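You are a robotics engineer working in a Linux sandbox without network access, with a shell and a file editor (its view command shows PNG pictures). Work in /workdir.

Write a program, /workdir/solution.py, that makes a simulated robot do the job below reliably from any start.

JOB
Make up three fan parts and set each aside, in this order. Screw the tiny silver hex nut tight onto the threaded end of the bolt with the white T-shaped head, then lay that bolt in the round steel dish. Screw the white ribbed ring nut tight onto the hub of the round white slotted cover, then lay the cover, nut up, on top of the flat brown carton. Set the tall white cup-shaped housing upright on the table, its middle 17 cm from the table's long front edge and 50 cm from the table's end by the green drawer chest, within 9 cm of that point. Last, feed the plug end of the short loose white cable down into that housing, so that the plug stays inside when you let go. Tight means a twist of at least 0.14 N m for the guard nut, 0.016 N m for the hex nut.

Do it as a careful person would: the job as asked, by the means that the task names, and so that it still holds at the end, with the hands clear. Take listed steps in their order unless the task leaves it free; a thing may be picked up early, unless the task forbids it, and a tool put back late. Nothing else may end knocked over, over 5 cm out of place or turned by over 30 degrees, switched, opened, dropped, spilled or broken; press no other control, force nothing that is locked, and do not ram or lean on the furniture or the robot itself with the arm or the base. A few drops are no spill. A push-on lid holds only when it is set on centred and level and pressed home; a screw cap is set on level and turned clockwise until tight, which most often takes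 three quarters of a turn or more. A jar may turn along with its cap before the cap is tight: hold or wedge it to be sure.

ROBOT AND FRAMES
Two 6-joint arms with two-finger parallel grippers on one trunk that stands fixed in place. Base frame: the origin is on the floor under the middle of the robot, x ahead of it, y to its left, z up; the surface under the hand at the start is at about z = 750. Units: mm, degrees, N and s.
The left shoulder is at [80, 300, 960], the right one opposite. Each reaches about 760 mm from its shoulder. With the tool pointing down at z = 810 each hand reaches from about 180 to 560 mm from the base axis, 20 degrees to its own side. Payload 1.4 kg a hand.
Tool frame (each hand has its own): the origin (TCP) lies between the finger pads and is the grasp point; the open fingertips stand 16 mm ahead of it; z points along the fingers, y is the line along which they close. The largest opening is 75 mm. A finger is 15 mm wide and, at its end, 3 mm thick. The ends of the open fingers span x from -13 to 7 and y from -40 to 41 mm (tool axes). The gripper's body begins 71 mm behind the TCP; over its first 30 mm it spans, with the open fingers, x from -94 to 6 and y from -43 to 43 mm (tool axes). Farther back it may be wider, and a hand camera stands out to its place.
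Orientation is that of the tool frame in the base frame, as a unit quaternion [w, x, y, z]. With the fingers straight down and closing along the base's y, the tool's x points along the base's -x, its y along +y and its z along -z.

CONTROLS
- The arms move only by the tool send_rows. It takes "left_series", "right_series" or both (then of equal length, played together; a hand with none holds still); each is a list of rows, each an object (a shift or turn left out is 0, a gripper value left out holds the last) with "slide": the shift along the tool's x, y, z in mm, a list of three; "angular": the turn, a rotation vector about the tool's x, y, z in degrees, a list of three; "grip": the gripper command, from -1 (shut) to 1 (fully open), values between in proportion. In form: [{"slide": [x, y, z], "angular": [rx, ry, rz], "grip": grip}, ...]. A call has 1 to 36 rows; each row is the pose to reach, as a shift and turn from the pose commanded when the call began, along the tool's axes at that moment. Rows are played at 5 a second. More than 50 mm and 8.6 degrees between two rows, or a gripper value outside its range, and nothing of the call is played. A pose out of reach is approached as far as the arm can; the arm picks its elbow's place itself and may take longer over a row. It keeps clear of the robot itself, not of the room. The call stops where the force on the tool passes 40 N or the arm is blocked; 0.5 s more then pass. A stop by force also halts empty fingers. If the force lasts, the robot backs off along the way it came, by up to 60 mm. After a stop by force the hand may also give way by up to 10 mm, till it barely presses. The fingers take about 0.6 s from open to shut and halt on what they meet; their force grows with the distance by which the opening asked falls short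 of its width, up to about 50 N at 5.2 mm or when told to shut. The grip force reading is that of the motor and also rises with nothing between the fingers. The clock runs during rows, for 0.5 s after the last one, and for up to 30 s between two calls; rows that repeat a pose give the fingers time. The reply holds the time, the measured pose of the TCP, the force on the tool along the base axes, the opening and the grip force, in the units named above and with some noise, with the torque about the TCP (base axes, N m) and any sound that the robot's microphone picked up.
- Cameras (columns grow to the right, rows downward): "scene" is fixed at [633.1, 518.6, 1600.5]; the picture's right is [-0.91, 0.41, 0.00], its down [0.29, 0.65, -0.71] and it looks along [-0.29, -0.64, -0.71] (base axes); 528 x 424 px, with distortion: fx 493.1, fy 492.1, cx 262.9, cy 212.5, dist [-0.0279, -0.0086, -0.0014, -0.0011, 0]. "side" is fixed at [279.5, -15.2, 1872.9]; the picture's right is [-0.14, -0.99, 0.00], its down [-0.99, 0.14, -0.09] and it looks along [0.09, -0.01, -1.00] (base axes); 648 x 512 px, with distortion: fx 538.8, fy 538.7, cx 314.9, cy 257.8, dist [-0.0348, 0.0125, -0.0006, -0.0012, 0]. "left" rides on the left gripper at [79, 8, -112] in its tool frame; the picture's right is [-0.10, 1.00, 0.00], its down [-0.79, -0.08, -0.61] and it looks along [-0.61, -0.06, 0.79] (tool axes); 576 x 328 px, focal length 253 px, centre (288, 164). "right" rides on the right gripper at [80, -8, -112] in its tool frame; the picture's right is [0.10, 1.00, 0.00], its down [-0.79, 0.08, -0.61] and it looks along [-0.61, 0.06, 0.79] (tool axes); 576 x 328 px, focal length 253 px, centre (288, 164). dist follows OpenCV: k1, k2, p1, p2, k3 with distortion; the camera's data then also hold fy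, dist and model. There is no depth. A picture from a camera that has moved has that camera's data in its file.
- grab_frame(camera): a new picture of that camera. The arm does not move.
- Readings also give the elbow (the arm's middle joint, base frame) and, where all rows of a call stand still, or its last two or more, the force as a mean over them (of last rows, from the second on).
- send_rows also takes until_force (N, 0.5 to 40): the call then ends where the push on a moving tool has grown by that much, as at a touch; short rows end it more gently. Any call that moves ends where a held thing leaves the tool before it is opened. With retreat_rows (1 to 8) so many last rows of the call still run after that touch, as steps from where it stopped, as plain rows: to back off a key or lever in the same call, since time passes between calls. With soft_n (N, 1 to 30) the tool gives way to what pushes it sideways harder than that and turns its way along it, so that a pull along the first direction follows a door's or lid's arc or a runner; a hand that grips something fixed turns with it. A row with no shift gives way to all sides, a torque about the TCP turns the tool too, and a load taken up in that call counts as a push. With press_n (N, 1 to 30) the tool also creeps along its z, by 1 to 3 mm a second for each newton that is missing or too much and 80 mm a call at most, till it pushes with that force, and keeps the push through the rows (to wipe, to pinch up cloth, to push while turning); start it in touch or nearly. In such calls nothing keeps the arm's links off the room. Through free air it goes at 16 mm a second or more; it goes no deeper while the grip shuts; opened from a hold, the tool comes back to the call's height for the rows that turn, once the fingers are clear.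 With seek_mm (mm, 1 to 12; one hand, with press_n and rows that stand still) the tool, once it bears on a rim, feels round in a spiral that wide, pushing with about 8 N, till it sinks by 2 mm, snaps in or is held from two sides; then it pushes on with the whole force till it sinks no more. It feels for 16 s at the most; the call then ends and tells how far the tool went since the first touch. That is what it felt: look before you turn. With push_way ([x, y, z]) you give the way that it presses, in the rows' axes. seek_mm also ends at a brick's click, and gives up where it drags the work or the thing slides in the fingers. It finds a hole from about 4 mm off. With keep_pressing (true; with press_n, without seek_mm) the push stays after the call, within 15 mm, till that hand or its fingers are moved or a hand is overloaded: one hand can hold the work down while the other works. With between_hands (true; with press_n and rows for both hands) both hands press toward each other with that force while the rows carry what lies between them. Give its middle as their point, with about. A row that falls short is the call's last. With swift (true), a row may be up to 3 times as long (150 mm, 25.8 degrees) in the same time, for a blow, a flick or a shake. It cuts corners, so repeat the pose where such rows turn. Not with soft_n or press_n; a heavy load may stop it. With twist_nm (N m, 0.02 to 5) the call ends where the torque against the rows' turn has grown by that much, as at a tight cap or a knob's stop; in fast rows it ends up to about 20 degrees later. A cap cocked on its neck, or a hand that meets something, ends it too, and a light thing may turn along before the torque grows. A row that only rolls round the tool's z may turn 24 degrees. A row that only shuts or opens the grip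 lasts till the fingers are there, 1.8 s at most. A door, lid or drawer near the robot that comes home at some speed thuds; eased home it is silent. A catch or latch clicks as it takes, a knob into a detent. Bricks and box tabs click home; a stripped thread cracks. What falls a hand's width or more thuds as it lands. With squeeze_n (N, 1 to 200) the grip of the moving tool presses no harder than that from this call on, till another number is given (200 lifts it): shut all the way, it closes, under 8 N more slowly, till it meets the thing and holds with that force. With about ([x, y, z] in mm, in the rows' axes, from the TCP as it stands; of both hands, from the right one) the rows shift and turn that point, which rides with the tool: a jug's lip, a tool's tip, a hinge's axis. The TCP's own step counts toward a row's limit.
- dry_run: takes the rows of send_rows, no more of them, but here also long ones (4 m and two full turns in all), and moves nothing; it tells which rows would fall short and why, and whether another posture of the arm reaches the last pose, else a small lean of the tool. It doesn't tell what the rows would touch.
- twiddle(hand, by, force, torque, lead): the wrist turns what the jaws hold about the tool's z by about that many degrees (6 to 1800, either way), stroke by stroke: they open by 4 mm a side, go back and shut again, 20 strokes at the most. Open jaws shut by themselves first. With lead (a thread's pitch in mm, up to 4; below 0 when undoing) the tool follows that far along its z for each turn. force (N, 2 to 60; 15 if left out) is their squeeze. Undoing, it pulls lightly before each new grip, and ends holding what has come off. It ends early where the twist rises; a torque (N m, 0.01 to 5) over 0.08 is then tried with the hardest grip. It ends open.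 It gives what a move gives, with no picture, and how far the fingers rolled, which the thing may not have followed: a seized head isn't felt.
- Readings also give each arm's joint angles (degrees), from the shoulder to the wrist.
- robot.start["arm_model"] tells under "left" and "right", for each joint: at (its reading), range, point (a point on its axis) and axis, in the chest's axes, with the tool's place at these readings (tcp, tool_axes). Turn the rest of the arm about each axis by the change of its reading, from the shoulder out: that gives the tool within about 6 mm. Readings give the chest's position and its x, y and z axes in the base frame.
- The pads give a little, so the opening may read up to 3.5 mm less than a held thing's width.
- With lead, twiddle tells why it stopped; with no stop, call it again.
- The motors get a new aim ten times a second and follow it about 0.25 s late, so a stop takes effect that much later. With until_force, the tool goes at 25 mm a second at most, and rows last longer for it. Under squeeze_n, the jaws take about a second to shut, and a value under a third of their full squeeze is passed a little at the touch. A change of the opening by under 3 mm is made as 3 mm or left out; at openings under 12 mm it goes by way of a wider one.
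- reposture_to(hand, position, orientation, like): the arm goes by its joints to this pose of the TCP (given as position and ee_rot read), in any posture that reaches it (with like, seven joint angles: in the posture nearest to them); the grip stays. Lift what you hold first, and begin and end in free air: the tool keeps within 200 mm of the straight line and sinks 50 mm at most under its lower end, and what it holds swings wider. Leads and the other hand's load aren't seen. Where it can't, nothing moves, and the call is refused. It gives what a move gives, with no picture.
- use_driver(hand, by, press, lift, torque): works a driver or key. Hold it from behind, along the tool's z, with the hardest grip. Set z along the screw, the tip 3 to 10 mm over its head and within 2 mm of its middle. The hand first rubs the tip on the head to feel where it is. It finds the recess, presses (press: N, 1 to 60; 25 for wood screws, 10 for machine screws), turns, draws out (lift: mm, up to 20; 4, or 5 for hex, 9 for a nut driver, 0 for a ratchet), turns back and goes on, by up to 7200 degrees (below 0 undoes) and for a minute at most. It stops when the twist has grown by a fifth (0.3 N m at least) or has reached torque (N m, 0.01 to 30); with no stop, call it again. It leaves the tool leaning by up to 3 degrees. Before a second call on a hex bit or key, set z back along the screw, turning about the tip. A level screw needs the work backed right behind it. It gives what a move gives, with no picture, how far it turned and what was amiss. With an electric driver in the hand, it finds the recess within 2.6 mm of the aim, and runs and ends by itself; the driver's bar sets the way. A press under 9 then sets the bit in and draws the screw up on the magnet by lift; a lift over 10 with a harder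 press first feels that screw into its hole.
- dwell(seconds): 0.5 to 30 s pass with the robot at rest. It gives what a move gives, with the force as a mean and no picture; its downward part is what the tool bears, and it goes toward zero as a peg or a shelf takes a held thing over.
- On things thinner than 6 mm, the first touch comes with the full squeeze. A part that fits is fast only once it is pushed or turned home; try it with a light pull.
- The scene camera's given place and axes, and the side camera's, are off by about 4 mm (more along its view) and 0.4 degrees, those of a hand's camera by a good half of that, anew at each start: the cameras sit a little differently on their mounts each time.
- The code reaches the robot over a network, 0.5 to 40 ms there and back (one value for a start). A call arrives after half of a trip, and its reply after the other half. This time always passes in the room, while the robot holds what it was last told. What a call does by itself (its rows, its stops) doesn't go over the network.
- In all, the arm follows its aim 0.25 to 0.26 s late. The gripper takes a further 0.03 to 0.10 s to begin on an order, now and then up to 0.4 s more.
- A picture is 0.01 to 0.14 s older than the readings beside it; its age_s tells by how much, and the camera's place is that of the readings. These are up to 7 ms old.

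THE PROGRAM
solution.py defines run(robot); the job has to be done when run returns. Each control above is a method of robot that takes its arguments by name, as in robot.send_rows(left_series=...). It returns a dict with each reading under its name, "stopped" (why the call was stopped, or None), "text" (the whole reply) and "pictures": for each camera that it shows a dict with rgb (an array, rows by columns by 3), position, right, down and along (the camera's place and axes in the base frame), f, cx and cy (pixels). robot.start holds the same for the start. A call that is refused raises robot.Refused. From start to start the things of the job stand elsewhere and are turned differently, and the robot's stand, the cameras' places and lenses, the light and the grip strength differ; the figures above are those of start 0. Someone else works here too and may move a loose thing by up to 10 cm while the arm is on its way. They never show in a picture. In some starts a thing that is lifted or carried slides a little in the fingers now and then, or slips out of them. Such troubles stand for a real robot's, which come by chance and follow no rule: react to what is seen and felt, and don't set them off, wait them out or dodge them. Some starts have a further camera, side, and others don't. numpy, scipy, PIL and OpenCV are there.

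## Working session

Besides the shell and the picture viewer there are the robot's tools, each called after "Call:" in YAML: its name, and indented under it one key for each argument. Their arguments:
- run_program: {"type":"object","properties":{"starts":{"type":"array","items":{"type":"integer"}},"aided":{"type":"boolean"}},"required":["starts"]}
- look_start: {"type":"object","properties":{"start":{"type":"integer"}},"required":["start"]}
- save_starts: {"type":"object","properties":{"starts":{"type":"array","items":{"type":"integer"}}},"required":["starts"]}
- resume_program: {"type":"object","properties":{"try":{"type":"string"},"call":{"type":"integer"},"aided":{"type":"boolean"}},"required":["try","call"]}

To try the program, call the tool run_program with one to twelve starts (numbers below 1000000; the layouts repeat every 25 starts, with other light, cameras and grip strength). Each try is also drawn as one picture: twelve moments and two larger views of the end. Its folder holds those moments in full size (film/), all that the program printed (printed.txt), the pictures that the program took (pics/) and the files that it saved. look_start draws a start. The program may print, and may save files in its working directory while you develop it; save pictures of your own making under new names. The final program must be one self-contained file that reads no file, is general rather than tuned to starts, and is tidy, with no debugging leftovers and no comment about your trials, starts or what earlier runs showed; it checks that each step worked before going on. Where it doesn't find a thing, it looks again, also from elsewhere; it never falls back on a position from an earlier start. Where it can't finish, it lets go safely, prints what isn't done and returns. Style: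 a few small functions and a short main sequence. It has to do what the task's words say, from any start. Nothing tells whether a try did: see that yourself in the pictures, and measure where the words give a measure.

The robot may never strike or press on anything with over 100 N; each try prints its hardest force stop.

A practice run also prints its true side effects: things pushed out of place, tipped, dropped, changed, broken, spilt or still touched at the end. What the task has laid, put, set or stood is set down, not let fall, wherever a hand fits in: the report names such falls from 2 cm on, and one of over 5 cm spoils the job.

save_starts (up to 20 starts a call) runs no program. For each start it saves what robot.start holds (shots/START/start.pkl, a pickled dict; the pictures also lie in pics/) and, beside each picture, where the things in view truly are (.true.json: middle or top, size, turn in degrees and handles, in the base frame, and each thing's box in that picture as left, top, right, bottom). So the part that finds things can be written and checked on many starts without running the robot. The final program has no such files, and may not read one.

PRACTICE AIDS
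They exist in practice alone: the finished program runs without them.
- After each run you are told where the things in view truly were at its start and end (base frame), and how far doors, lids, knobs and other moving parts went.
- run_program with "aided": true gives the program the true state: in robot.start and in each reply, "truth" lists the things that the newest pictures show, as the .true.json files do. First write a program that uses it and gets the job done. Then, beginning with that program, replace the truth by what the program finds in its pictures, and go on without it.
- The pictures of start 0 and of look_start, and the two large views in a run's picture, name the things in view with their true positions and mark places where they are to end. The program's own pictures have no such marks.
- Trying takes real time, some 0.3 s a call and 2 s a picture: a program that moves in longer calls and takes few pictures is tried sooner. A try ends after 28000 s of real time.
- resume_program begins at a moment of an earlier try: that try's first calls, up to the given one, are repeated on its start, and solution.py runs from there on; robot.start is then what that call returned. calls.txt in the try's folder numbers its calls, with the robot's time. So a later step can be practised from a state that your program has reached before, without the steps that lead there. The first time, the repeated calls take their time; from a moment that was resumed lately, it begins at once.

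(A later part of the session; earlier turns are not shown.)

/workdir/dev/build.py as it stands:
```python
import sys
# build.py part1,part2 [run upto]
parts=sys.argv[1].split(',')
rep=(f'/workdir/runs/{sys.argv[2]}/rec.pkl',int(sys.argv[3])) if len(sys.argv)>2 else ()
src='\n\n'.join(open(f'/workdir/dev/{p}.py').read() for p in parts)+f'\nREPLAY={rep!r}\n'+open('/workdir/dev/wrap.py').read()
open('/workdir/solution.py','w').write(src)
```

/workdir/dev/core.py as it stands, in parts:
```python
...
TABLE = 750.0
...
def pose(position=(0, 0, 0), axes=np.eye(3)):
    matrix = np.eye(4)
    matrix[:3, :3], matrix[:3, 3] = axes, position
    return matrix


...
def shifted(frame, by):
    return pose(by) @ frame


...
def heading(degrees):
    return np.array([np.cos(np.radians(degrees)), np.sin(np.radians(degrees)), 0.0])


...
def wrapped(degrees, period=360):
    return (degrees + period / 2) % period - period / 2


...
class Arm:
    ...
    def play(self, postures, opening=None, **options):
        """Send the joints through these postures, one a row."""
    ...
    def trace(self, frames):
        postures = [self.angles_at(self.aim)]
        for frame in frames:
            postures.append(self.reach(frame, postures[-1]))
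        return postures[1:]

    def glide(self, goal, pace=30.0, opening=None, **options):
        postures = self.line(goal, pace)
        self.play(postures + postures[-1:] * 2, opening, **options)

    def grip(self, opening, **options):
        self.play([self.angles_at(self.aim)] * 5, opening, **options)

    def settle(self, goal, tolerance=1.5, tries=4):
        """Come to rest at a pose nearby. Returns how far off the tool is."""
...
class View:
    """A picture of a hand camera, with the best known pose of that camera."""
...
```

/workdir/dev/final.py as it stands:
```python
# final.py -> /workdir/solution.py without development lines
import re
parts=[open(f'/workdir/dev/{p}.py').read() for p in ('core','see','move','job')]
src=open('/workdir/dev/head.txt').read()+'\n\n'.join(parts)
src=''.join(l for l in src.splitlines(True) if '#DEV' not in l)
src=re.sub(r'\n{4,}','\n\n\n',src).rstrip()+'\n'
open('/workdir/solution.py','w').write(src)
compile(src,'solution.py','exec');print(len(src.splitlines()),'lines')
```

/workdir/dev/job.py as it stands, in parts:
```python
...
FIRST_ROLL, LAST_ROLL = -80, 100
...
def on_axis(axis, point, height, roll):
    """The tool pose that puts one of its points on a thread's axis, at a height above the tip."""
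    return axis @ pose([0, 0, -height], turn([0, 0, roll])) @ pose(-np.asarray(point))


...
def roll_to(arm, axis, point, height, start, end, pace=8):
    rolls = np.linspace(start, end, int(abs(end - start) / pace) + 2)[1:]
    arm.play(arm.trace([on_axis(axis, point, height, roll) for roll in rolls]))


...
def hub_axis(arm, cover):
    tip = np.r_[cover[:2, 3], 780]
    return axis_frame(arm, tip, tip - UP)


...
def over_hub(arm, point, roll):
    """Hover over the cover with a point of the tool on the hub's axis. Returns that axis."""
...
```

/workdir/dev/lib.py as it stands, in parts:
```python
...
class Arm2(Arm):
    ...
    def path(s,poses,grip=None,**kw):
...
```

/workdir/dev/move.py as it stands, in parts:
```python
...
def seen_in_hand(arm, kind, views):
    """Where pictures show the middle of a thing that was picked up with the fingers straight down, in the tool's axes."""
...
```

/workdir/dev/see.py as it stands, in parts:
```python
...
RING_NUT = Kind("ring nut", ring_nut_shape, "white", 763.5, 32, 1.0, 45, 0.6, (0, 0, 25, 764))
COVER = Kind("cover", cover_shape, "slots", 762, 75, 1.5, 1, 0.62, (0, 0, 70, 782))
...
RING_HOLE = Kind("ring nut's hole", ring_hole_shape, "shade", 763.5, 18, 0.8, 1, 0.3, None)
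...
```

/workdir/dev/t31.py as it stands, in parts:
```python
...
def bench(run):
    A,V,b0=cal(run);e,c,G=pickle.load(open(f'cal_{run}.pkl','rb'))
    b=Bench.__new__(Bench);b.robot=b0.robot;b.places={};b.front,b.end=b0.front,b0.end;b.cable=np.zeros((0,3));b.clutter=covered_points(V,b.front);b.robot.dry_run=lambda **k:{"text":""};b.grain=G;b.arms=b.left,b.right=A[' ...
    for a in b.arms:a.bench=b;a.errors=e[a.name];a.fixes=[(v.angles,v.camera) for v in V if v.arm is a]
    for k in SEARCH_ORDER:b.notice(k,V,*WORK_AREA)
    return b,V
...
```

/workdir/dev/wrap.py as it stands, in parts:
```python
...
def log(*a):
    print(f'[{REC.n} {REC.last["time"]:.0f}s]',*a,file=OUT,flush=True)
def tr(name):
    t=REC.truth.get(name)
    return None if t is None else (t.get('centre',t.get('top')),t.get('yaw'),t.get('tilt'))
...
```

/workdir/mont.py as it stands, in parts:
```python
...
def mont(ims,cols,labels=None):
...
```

View /workdir/v/a.png

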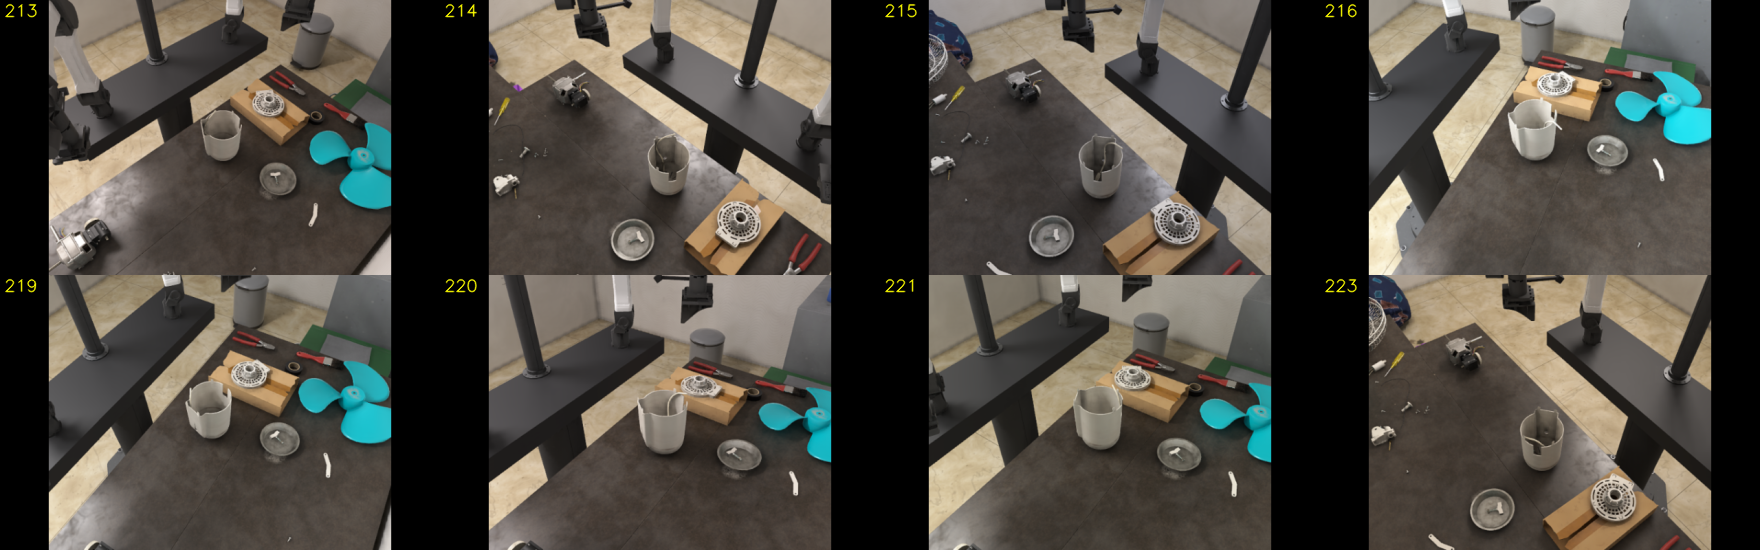

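```bash
cd /workdir/dev; awk '$2>1000 && $2<1090 && /grab/{printf "%s:%s ", $1,$2}' ../runs/040_start223/calls.txt; cat > pp2.py <<'EOF'
import sys,glob,cv2,os
sys.path.append('/workdir');from mont import mont
ims=[];lab=[]
for a in sys.argv[1:]:
    run,sel=a.split(':');num=lambda f:int(os.path.basename(f).split('_')[0])
    F=sorted((f for f in glob.glob(f'/workdir/runs/{run}/pics/*.png') if num(f)),key=num)
    P=dict(zip([int(l.split()[0]) for l in open(f'/workdir/runs/{run}/calls.txt') if 'grab_frame' in l],F))
    for n in sel.split(','):
        ims.append(cv2.resize(cv2.imread(P[int(n)])[:220,178:398],None,fx=1.4,fy=1.4,interpolation=cv2.INTER_CUBIC));lab.append(n)
cv2.imwrite('/workdir/v/a.png',mont(ims,5,lab))
EOF
python3 pp2.py 040_start223:292,305,307,316,318,334,344,346,355,357,373,386,388,397,399
```

```text
413:1005.2 415:1010.2 417:1016.2 425:1033.6 427:1037.3 436:1064.2 438:1066.2 443:1077.1 
```

View /workdir/v/a.png

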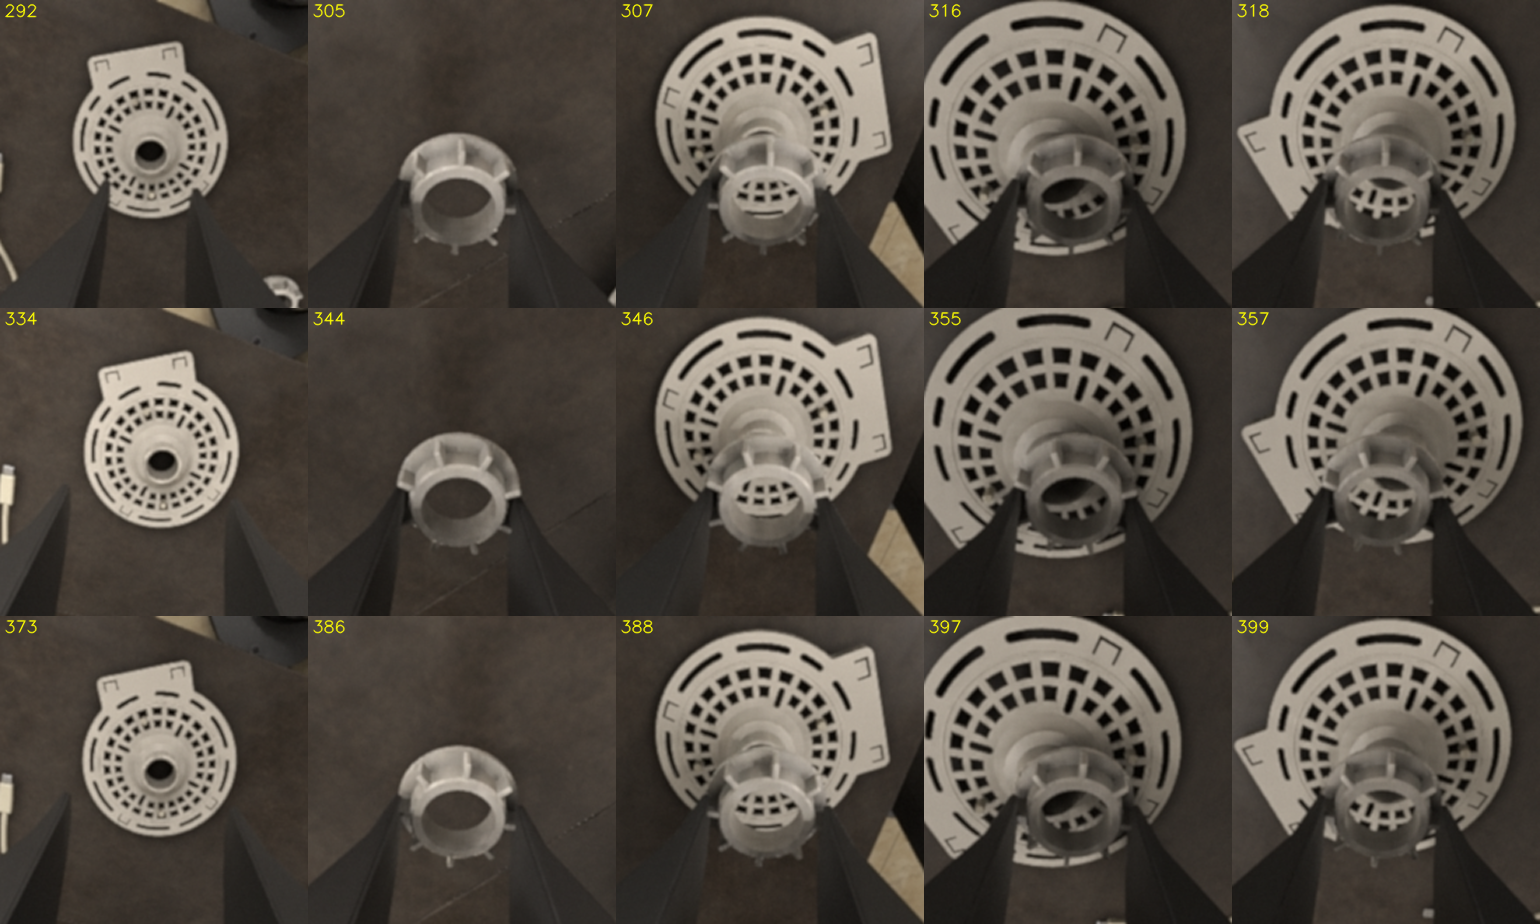

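```bash
cd /workdir/dev; cat > x7.py <<'EOF'
# ring nut catch trials: ways of pressing x offsets of the aim
def true_hub():
    c,y,_=tr('front cover');return np.array(c)-5*heading(y)
def way_A(arm,axis,nut):
    arm.settle(on_axis(axis,nut,-7,FIRST_ROLL),tries=1);a=tr('guard nut')[0]
    arm.glide(on_axis(axis,nut,-16,FIRST_ROLL),4);b=tr('guard nut')[0]
    roll_to(arm,axis,nut,-16,FIRST_ROLL,LAST_ROLL);return a,b
def way_B(arm,axis,nut):
    arm.settle(on_axis(axis,nut,-7,FIRST_ROLL),tries=1);a=tr('guard nut')[0];axis=axis@pose([4,0,0])
    arm.glide(on_axis(axis,nut,-16,FIRST_ROLL),4);b=tr('guard nut')[0]
    roll_to(arm,axis,nut,-16,FIRST_ROLL,LAST_ROLL);return a,b
def way_C(arm,axis,nut):
    arm.settle(on_axis(axis,nut,-7,FIRST_ROLL),tries=1);a=tr('guard nut')[0]
    arm.play(arm.trace([on_axis(axis@pose([4*p,0,0]),nut,-7-9*p,FIRST_ROLL+180*p) for p in np.linspace(0,1,25)[1:]]));return a,a
def way_D(arm,axis,nut):
    arm.settle(on_axis(axis,nut,-7,FIRST_ROLL),tries=1);a=tr('guard nut')[0]
    P=np.linspace(0,1,34)[1:]
    arm.play(arm.trace([on_axis(axis@pose(np.array([4*p,0,0])+6*np.sin(np.pi*p)*heading(1200*p)),nut,-7-9*min(2*p,1),FIRST_ROLL+180*p) for p in P]));return a,a
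def start_ring_nut(bench):
    arm,cover=bench.right,bench.places[COVER]
    nut=seen_in_hand(arm,RING_HOLE,[View(arm)])+[0,0,RING_NUT.height-TABLE]
    over_hub(arm,nut,FIRST_ROLL);base=hub_axis(arm,cover)@pose([2,0,0]);hub0=true_hub()
    for off in ((0,0),(-3,0),(3,0),(0,3),(0,-3),(6,0)):
        for way in (way_A,way_B,way_C,way_D):
            hub=true_hub();axis=shifted(base,(hub-hub0)*[1,1,0])@pose([*off,0]);yaw=tr('front cover')[1]
            rel=lambda p:(axis[:3,:3].T@(np.array(p)-hub))[:2].round(1).tolist()
            arm.settle(on_axis(axis,nut,8,FIRST_ROLL),1.2,2);up=tr('guard nut')[0]
            a,b=way(arm,axis,nut);arm.grip(0);c=tr('guard nut')[0]
            log('TRIAL',repr((way.__name__[-1],off,rel(up),rel(a),rel(b),rel(c),c[2],rel(true_hub()),float(wrapped(tr('front cover')[1]-yaw)))))
            if c[2]<786.5:
                axis=shifted(base,(true_hub()-hub0)*[1,1,0])
                roll_to(arm,axis,nut,-14,LAST_ROLL,FIRST_ROLL-22)
                arm.glide(on_axis(axis,nut,16,FIRST_ROLL-22),4);View(arm)
                if tr('front cover')[0][2]>768:
                    log('STUCK');arm.glide(on_axis(axis,nut,-14,FIRST_ROLL-22),4);raise RuntimeError('stuck')
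            else:
                arm.glide(on_axis(axis,nut,16,LAST_ROLL),4);roll_to(arm,axis,nut,16,LAST_ROLL,FIRST_ROLL);View(arm)
    raise RuntimeError('done')
STEPS={fit_ring_nut:'ring'}
EOF
python3 build.py core,see,move,job,x7
```

```text
(no output)
```

Call:
run_program:
  starts: [223,204,214,217,218,222]
  aided: true

```text
start 223: the program ran to its end; ended at 650 s after 237 calls; force stops 0; side effects: guard nut is still touched; picture: runs/041_start223/film.png
truly, at the start (base frame, mm): wing bolt middle [410.0, 41.0, 755.0], turned 0.0 degrees; steel screw dish top [670.0, 0.0, 751.0], turned -90.0 degrees; front cover middle [381.0, -221.0, 765.0], turned -151.0 degrees; flat carton middle [450.0, 190.0, 775.0], turned 0.0 degrees; motor cowl middle [646.0, -222.0, 831.0], turned -150.0 degrees; table's front leaf top [410.0, -30.0, 750.0], turned -90.0 degrees; cable plug middle [448.0, -332.0, 753.0], turned 4.0 degrees; pliers middle [401.0, 362.0, 758.0], turned 0.0 degrees; white cable middle [544.0, -315.0, 752.0]; insulating tape middle [590.0, 310.0, 759.0], turned -90.0 degrees; crank wheel middle [409.0, -532.0, 785.0], turned to 0.0 degrees (shut 0.0, open 360.0); hex nut middle [410.0, -70.0, 753.0], turned -90.0 degrees; guard nut middle [490.0, -50.0, 757.0], turned -90.0 degrees; fan motor middle [413.0, -573.0, 789.0], turned -90.0 degrees; paint brush middle [660.0, 405.0, 757.0], turned 7.0 degrees; white motor lead middle [380.0, -604.0, 762.0]
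truly, at the end (base frame, mm): wing bolt middle [410.0, 41.0, 755.0], turned 0.0 degrees; steel screw dish top [670.0, 0.0, 751.0], turned -90.0 degrees; front cover middle [386.0, -235.0, 766.0], turned 14.0 degrees; flat carton middle [450.0, 190.0, 775.0], turned 0.0 degrees; motor cowl middle [646.0, -222.0, 831.0], turned -150.0 degrees; table's front leaf top [410.0, -30.0, 750.0], turned -90.0 degrees; cable plug middle [448.0, -332.0, 753.0], turned 4.0 degrees; guard nut middle [381.0, -236.0, 785.0], turned 7.0 degrees; hex nut middle [410.0, -70.0, 753.0], turned -90.0 degrees; white cable middle [544.0, -315.0, 752.0]; pliers middle [401.0, 362.0, 758.0], turned 0.0 degrees; crank wheel middle [409.0, -532.0, 785.0], turned to 0.0 degrees (shut 0.0, open 360.0); fan motor middle [413.0, -573.0, 789.0], turned -90.0 degrees; yellow motor lead middle [378.0, -603.0, 758.0]; white motor lead middle [380.0, -604.0, 762.0]; red motor lead middle [388.0, -606.0, 758.0]
truly, parts that move: crank wheel turns from 0 (shut) to 360 (open) degrees: 0 at the start, 0 to 0 on the way, 0 at the end; motor shaft turns from 0 (shut) to 360 (open) degrees: -0.1 at the start, -0.1 to -0.1 on the way, -0.1 at the end

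start 204: the program ran to its end; ended at 814 s after 287 calls; force stops 0; side effects: guard nut is still touched; picture: runs/041_start204/film.png
truly, at the start (base frame, mm): wing bolt middle [310.0, 41.0, 755.0], turned 0.0 degrees; steel screw dish top [570.0, 0.0, 751.0], turned -90.0 degrees; front cover middle [351.0, -208.0, 765.0], turned 89.0 degrees; flat carton middle [350.0, 190.0, 775.0], turned 0.0 degrees; motor cowl middle [546.0, -222.0, 831.0], turned -150.0 degrees; table's front leaf top [310.0, -30.0, 750.0], turned -90.0 degrees; cable plug middle [335.0, -356.0, 753.0], turned 74.0 degrees; white cable middle [392.0, -280.0, 752.0]; insulating tape middle [490.0, 310.0, 759.0], turned -90.0 degrees; pliers middle [301.0, 362.0, 758.0], turned 0.0 degrees; paint brush middle [560.0, 405.0, 757.0], turned 7.0 degrees; hex nut middle [310.0, -70.0, 753.0], turned -90.0 degrees; guard nut middle [390.0, -50.0, 757.0], turned -90.0 degrees; fan motor middle [313.0, -573.0, 789.0], turned -90.0 degrees; swing knob middle [617.0, -489.0, 758.0], turned -113.0 degrees; fan propeller middle [714.0, 248.0, 776.0], turned -50.0 degrees
truly, at the end (base frame, mm): wing bolt middle [310.0, 41.0, 755.0], turned 0.0 degrees; steel screw dish top [570.0, 0.0, 751.0], turned -90.0 degrees; front cover middle [357.0, -243.0, 765.0], turned 97.0 degrees; flat carton middle [350.0, 190.0, 775.0], turned 0.0 degrees; motor cowl middle [546.0, -222.0, 831.0], turned -150.0 degrees; table's front leaf top [310.0, -30.0, 750.0], turned -90.0 degrees; cable plug middle [335.0, -360.0, 753.0], turned 54.0 degrees; guard nut middle [353.0, -249.0, 794.0], turned -26.0 degrees; white cable middle [414.0, -304.0, 752.0]; hex nut middle [310.0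, -70.0, 753.0], turned -90.0 degrees; pliers middle [301.0, 362.0, 758.0], turned 0.0 degrees; crank wheel middle [309.0, -532.0, 785.0], turned to 0.0 degrees (shut 0.0, open 360.0); fan motor middle [313.0, -573.0, 789.0], turned -90.0 degrees; steel screw dish middle [570.0, 0.0, 760.0], turned -90.0 degrees; insulating tape middle [490.0, 310.0, 759.0], turned -90.0 degrees; swing knob middle [617.0, -489.0, 758.0], turned -113.0 degrees
truly, parts that move: crank wheel turns from 0 (shut) to 360 (open) degrees: 0 at the start, 0 to 0 on the way, 0 at the end

start 214: the program ran to its end; ended at 879 s after 306 calls; force stops 0; side effects: guard nut is still touched; picture: runs/041_start214/film.png
truly, at the start (base frame, mm): wing bolt middle [360.0, 141.0, 755.0], turned 0.0 degrees; steel screw dish top [620.0, 100.0, 751.0], turned -90.0 degrees; front cover middle [390.0, -73.0, 765.0], turned -5.0 degrees; flat carton middle [400.0, 290.0, 775.0], turned 0.0 degrees; motor cowl middle [596.0, -122.0, 831.0], turned -150.0 degrees; table's front leaf top [360.0, 70.0, 750.0], turned -90.0 degrees; cable plug middle [279.0, -210.0, 753.0], turned 116.0 degrees; crank wheel middle [359.0, -432.0, 785.0], turned to 0.0 degrees (shut 0.0, open 360.0); fan motor middle [363.0, -473.0, 789.0], turned -90.0 degrees; pliers middle [351.0, 462.0, 758.0], turned 0.0 degrees; insulating tape middle [540.0, 410.0, 759.0], turned -90.0 degrees; white motor lead middle [330.0, -504.0, 762.0]; yellow motor lead middle [328.0, -503.0, 758.0]; white cable middle [226.0, -129.0, 743.0]; guard nut middle [440.0, 50.0, 757.0], turned -90.0 degrees; swing knob middle [667.0, -389.0, 758.0], turned -113.0 degrees
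truly, at the end (base frame, mm): wing bolt middle [360.0, 141.0, 755.0], turned 0.0 degrees; steel screw dish top [620.0, 100.0, 751.0], turned -90.0 degrees; front cover middle [369.0, -194.0, 765.0], turned 110.0 degrees; flat carton middle [400.0, 290.0, 775.0], turned 0.0 degrees; motor cowl middle [596.0, -122.0, 831.0], turned -150.0 degrees; table's front leaf top [360.0, 70.0, 750.0], turned -90.0 degrees; cable plug middle [279.0, -210.0, 753.0], turned 116.0 degrees; guard nut middle [368.0, -199.0, 803.0], turned -43.0 degrees; white cable middle [226.0, -129.0, 743.0]; crank wheel middle [359.0, -432.0, 785.0], turned to 0.0 degrees (shut 0.0, open 360.0); pliers middle [351.0, 462.0, 758.0], turned 0.0 degrees; hex nut middle [360.0, 30.0, 753.0], turned -90.0 degrees; fan motor middle [363.0, -473.0, 789.0], turned -90.0 degrees; swing knob middle [667.0, -389.0, 758.0], turned -113.0 degrees; motor shaft middle [400.0, -584.0, 789.0], turned to -0.1 degrees (shut 0.0, open 360.0); black wire middle [658.0, -454.0, 753.0]
truly, parts that move: crank wheel turns from 0 (shut) to 360 (open) degrees: 0 at the start, 0 to 0 on the way, 0 at the end; motor shaft turns from 0 (shut) to 360 (open) degrees: -0.1 at the start, -0.1 to -0.1 on the way, -0.1 at the end

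start 217: the program ran to its end; ended at 1437 s after 618 calls; force stops 0; side effects: none; picture: runs/041_start217/film.png
truly, at the start (base frame, mm): wing bolt middle [310.0, 91.0, 755.0], turned 0.0 degrees; steel screw dish top [570.0, 50.0, 751.0], turned -90.0 degrees; front cover middle [289.0, -118.0, 765.0], turned 180.0 degrees; flat carton middle [350.0, 240.0, 775.0], turned 0.0 degrees; motor cowl middle [546.0, -172.0, 831.0], turned -150.0 degrees; table's front leaf top [310.0, 20.0, 750.0], turned -90.0 degrees; cable plug middle [380.0, -348.0, 753.0], turned -133.0 degrees; insulating tape middle [490.0, 360.0, 759.0], turned -90.0 degrees; pliers middle [301.0, 412.0, 758.0], turned 0.0 degrees; white cable middle [322.0, -428.0, 752.0]; crank wheel middle [309.0, -482.0, 785.0], turned to 0.0 degrees (shut 0.0, open 360.0); fan motor middle [313.0, -523.0, 789.0], turned -90.0 degrees; paint brush middle [560.0, 455.0, 757.0], turned 7.0 degrees; swing knob middle [617.0, -439.0, 758.0], turned -113.0 degrees; red motor lead middle [288.0, -555.0, 758.0]; white motor lead middle [280.0, -554.0, 762.0]
truly, at the end (base frame, mm): wing bolt middle [310.0, 91.0, 755.0], turned 0.0 degrees; steel screw dish top [570.0, 50.0, 751.0], turned -90.0 degrees; front cover middle [394.0, 9.0, 765.0], turned 37.0 degrees; flat carton middle [350.0, 240.0, 775.0], turned 0.0 degrees; motor cowl middle [546.0, -172.0, 831.0], turned -150.0 degrees; table's front leaf top [310.0, 20.0, 750.0], turned -90.0 degrees; cable plug middle [380.0, -348.0, 753.0], turned -133.0 degrees; crank wheel middle [309.0, -482.0, 785.0], turned to 0.0 degrees (shut 0.0, open 360.0); white cable middle [322.0, -428.0, 752.0]; pliers middle [301.0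, 412.0, 758.0], turned 0.0 degrees; fan motor middle [313.0, -523.0, 789.0], turned -90.0 degrees; white motor lead middle [280.0, -554.0, 762.0]; yellow motor lead middle [278.0, -553.0, 758.0]; red motor lead middle [288.0, -555.0, 758.0]; blue motor lead middle [280.0, -558.0, 754.0]; motor shaft middle [350.0, -634.0, 789.0], turned to -0.1 degrees (shut 0.0, open 360.0)
truly, parts that move: crank wheel turns from 0 (shut) to 360 (open) degrees: 0 at the start, 0 to 0 on the way, 0 at the end; motor shaft turns from 0 (shut) to 360 (open) degrees: -0.1 at the start, -0.1 to -0.1 on the way, -0.1 at the end
fit_ring_nut: the right arm can't reach [441.  34. 785.]
fit_ring_nut: the ring nut is not to be found
fit_ring_nut: the fingers missed the cover
fit_ring_nut: the fingers missed the ring nut on the hub
fit_ring_nut: the fingers missed the ring nut on the hub
fit_ring_nut: the fingers missed the ring nut on the hub
fit_ring_nut: the fingers missed the ring nut on the hub
fit_ring_nut: the fingers missed the ring nut on the hub
Not done: ring

start 218: the program ran to its end; ended at 2161 s after 832 calls; force stops 0; side effects: front cover on the floor; front cover was dropped, not set down; picture: runs/041_start218/film.png
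truly, at the start (base frame, mm): wing bolt middle [360.0, 91.0, 755.0], turned 0.0 degrees; steel screw dish top [636.0, -10.0, 751.0], turned 179.0 degrees; front cover middle [356.0, -192.0, 765.0], turned -98.0 degrees; flat carton middle [400.0, 240.0, 775.0], turned 0.0 degrees; motor cowl middle [596.0, -172.0, 831.0], turned -150.0 degrees; table's front leaf top [360.0, 20.0, 750.0], turned -90.0 degrees; cable plug middle [470.0, -288.0, 753.0], turned -94.0 degrees; white cable middle [474.0, -386.0, 752.0]; pliers middle [351.0, 412.0, 758.0], turned 0.0 degrees; insulating tape middle [540.0, 360.0, 759.0], turned -90.0 degrees; crank wheel middle [359.0, -482.0, 785.0], turned to 0.0 degrees (shut 0.0, open 360.0); fan motor middle [363.0, -523.0, 789.0], turned -90.0 degrees; white motor lead middle [330.0, -554.0, 762.0]; yellow motor lead middle [328.0, -553.0, 758.0]; blue motor lead middle [330.0, -559.0, 754.0]; paint brush middle [610.0, 455.0, 757.0], turned 7.0 degrees
truly, at the end (base frame, mm): wing bolt middle [360.0, 91.0, 755.0], turned 0.0 degrees; steel screw dish top [636.0, -10.0, 751.0], turned 179.0 degrees; front cover middle [318.0, -782.0, 15.0], turned -19.0 degrees; flat carton middle [400.0, 240.0, 775.0], turned 0.0 degrees; motor cowl middle [596.0, -172.0, 831.0], turned -150.0 degrees; table's front leaf top [360.0, 20.0, 750.0], turned -90.0 degrees; cable plug middle [470.0, -288.0, 753.0], turned -94.0 degrees; crank wheel middle [359.0, -482.0, 785.0], turned to 0.0 degrees (shut 0.0, open 360.0); pliers middle [351.0, 412.0, 758.0], turned 0.0 degrees; white motor lead middle [330.0, -554.0, 762.0]; yellow motor lead middle [328.0, -553.0, 758.0]; fan motor middle [363.0, -523.0, 789.0], turned -90.0 degrees; red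 motor lead middle [338.0, -556.0, 758.0]; blue motor lead middle [330.0, -559.0, 754.0]; motor shaft middle [400.0, -634.0, 789.0], turned to -0.1 degrees (shut 0.0, open 360.0); white cable middle [474.0, -386.0, 752.0]
truly, parts that move: crank wheel turns from 0 (shut) to 360 (open) degrees: 0 at the start, 0 to 0 on the way, 0 at the end; motor shaft turns from 0 (shut) to 360 (open) degrees: -0.1 at the start, -0.1 to -0.1 on the way, -0.1 at the end
fit_ring_nut: right hand out of reach, approached as far as the arm can: row 26 (row 26: the arm would meet the robot's body; short by 0.0 mm and 5.0 degrees)
fit_ring_nut: right hand out of reach, approached as far as the arm can: row 26 (row 26: the arm would meet the robot's body; short by 0.0 mm and 5.0 degrees)
fit_ring_nut: right hand out of reach, approached as far as the arm can: row 26 (row 26: the arm would meet the robot's body; short by 1.0 mm and 9.0 degrees)
fit_ring_nut: the right arm can't reach [ 304. -600.  805.]
fit_ring_nut: the cover is not to be found
fit_ring_nut: the cover is not to be found
fit_ring_nut: the cover is not to be found
fit_ring_nut: the cover is not to be found
Not done: ring

start 222: the program ran to its end; ended at 839 s after 304 calls; force stops 0; side effects: guard nut is still touched; picture: runs/041_start222/film.png
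truly, at the start (base frame, mm): wing bolt middle [310.0, 41.0, 755.0], turned 0.0 degrees; steel screw dish top [570.0, 0.0, 751.0], turned -90.0 degrees; front cover middle [280.0, -222.0, 765.0], turned 93.0 degrees; flat carton middle [350.0, 190.0, 775.0], turned 0.0 degrees; motor cowl middle [546.0, -222.0, 831.0], turned -150.0 degrees; table's front leaf top [310.0, -30.0, 750.0], turned -90.0 degrees; cable plug middle [295.0, -436.0, 753.0], turned 129.0 degrees; insulating tape middle [490.0, 310.0, 759.0], turned -90.0 degrees; pliers middle [301.0, 362.0, 758.0], turned 0.0 degrees; white cable middle [225.0, -367.0, 752.0]; paint brush middle [560.0, 405.0, 757.0], turned 7.0 degrees; plate screw middle [559.0, -449.0, 752.0], turned 171.0 degrees; hex nut middle [310.0, -70.0, 753.0], turned -90.0 degrees; guard nut middle [390.0, -50.0, 757.0], turned -90.0 degrees; fan motor middle [313.0, -573.0, 789.0], turned -90.0 degrees; swing knob middle [617.0, -489.0, 758.0], turned -113.0 degrees
truly, at the end (base frame, mm): wing bolt middle [310.0, 41.0, 755.0], turned 0.0 degrees; steel screw dish top [570.0, 0.0, 751.0], turned -90.0 degrees; front cover middle [291.0, -481.0, 765.0], turned 54.0 degrees; flat carton middle [350.0, 190.0, 775.0], turned 0.0 degrees; motor cowl middle [451.0, -243.0, 831.0], turned -150.0 degrees; table's front leaf top [310.0, -30.0, 750.0], turned -90.0 degrees; cable plug middle [226.0, -460.0, 753.0], turned 92.0 degrees; guard nut middle [284.0, -481.0, 801.0], turned -63.0 degrees; crank wheel middle [312.0, -540.0, 785.0], turned to 13.2 degrees (shut 0.0, open 360.0); fan motor middle [317.0, -582.0, 789.0], turned -90.0 degrees; white cable middle [200.0, -365.0, 751.0]; motor shaft middle [355.0, -693.0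, 789.0], turned to -0.4 degrees (shut 0.0, open 360.0); pliers middle [301.0, 362.0, 758.0], turned 0.0 degrees; swing knob middle [617.0, -489.0, 758.0], turned -113.0 degrees; black wire middle [608.0, -554.0, 753.0]; insulating tape middle [490.0, 310.0, 759.0], turned -90.0 degrees
truly, parts that move: motor shaft turns from 0 (shut) to 360 (open) degrees: -0.1 at the start, -0.4 to -0.1 on the way, -0.4 at the end; crank wheel turns from 0 (shut) to 360 (open) degrees: 0 at the start, 0 to 13.2 on the way, 13.2 at the end
```

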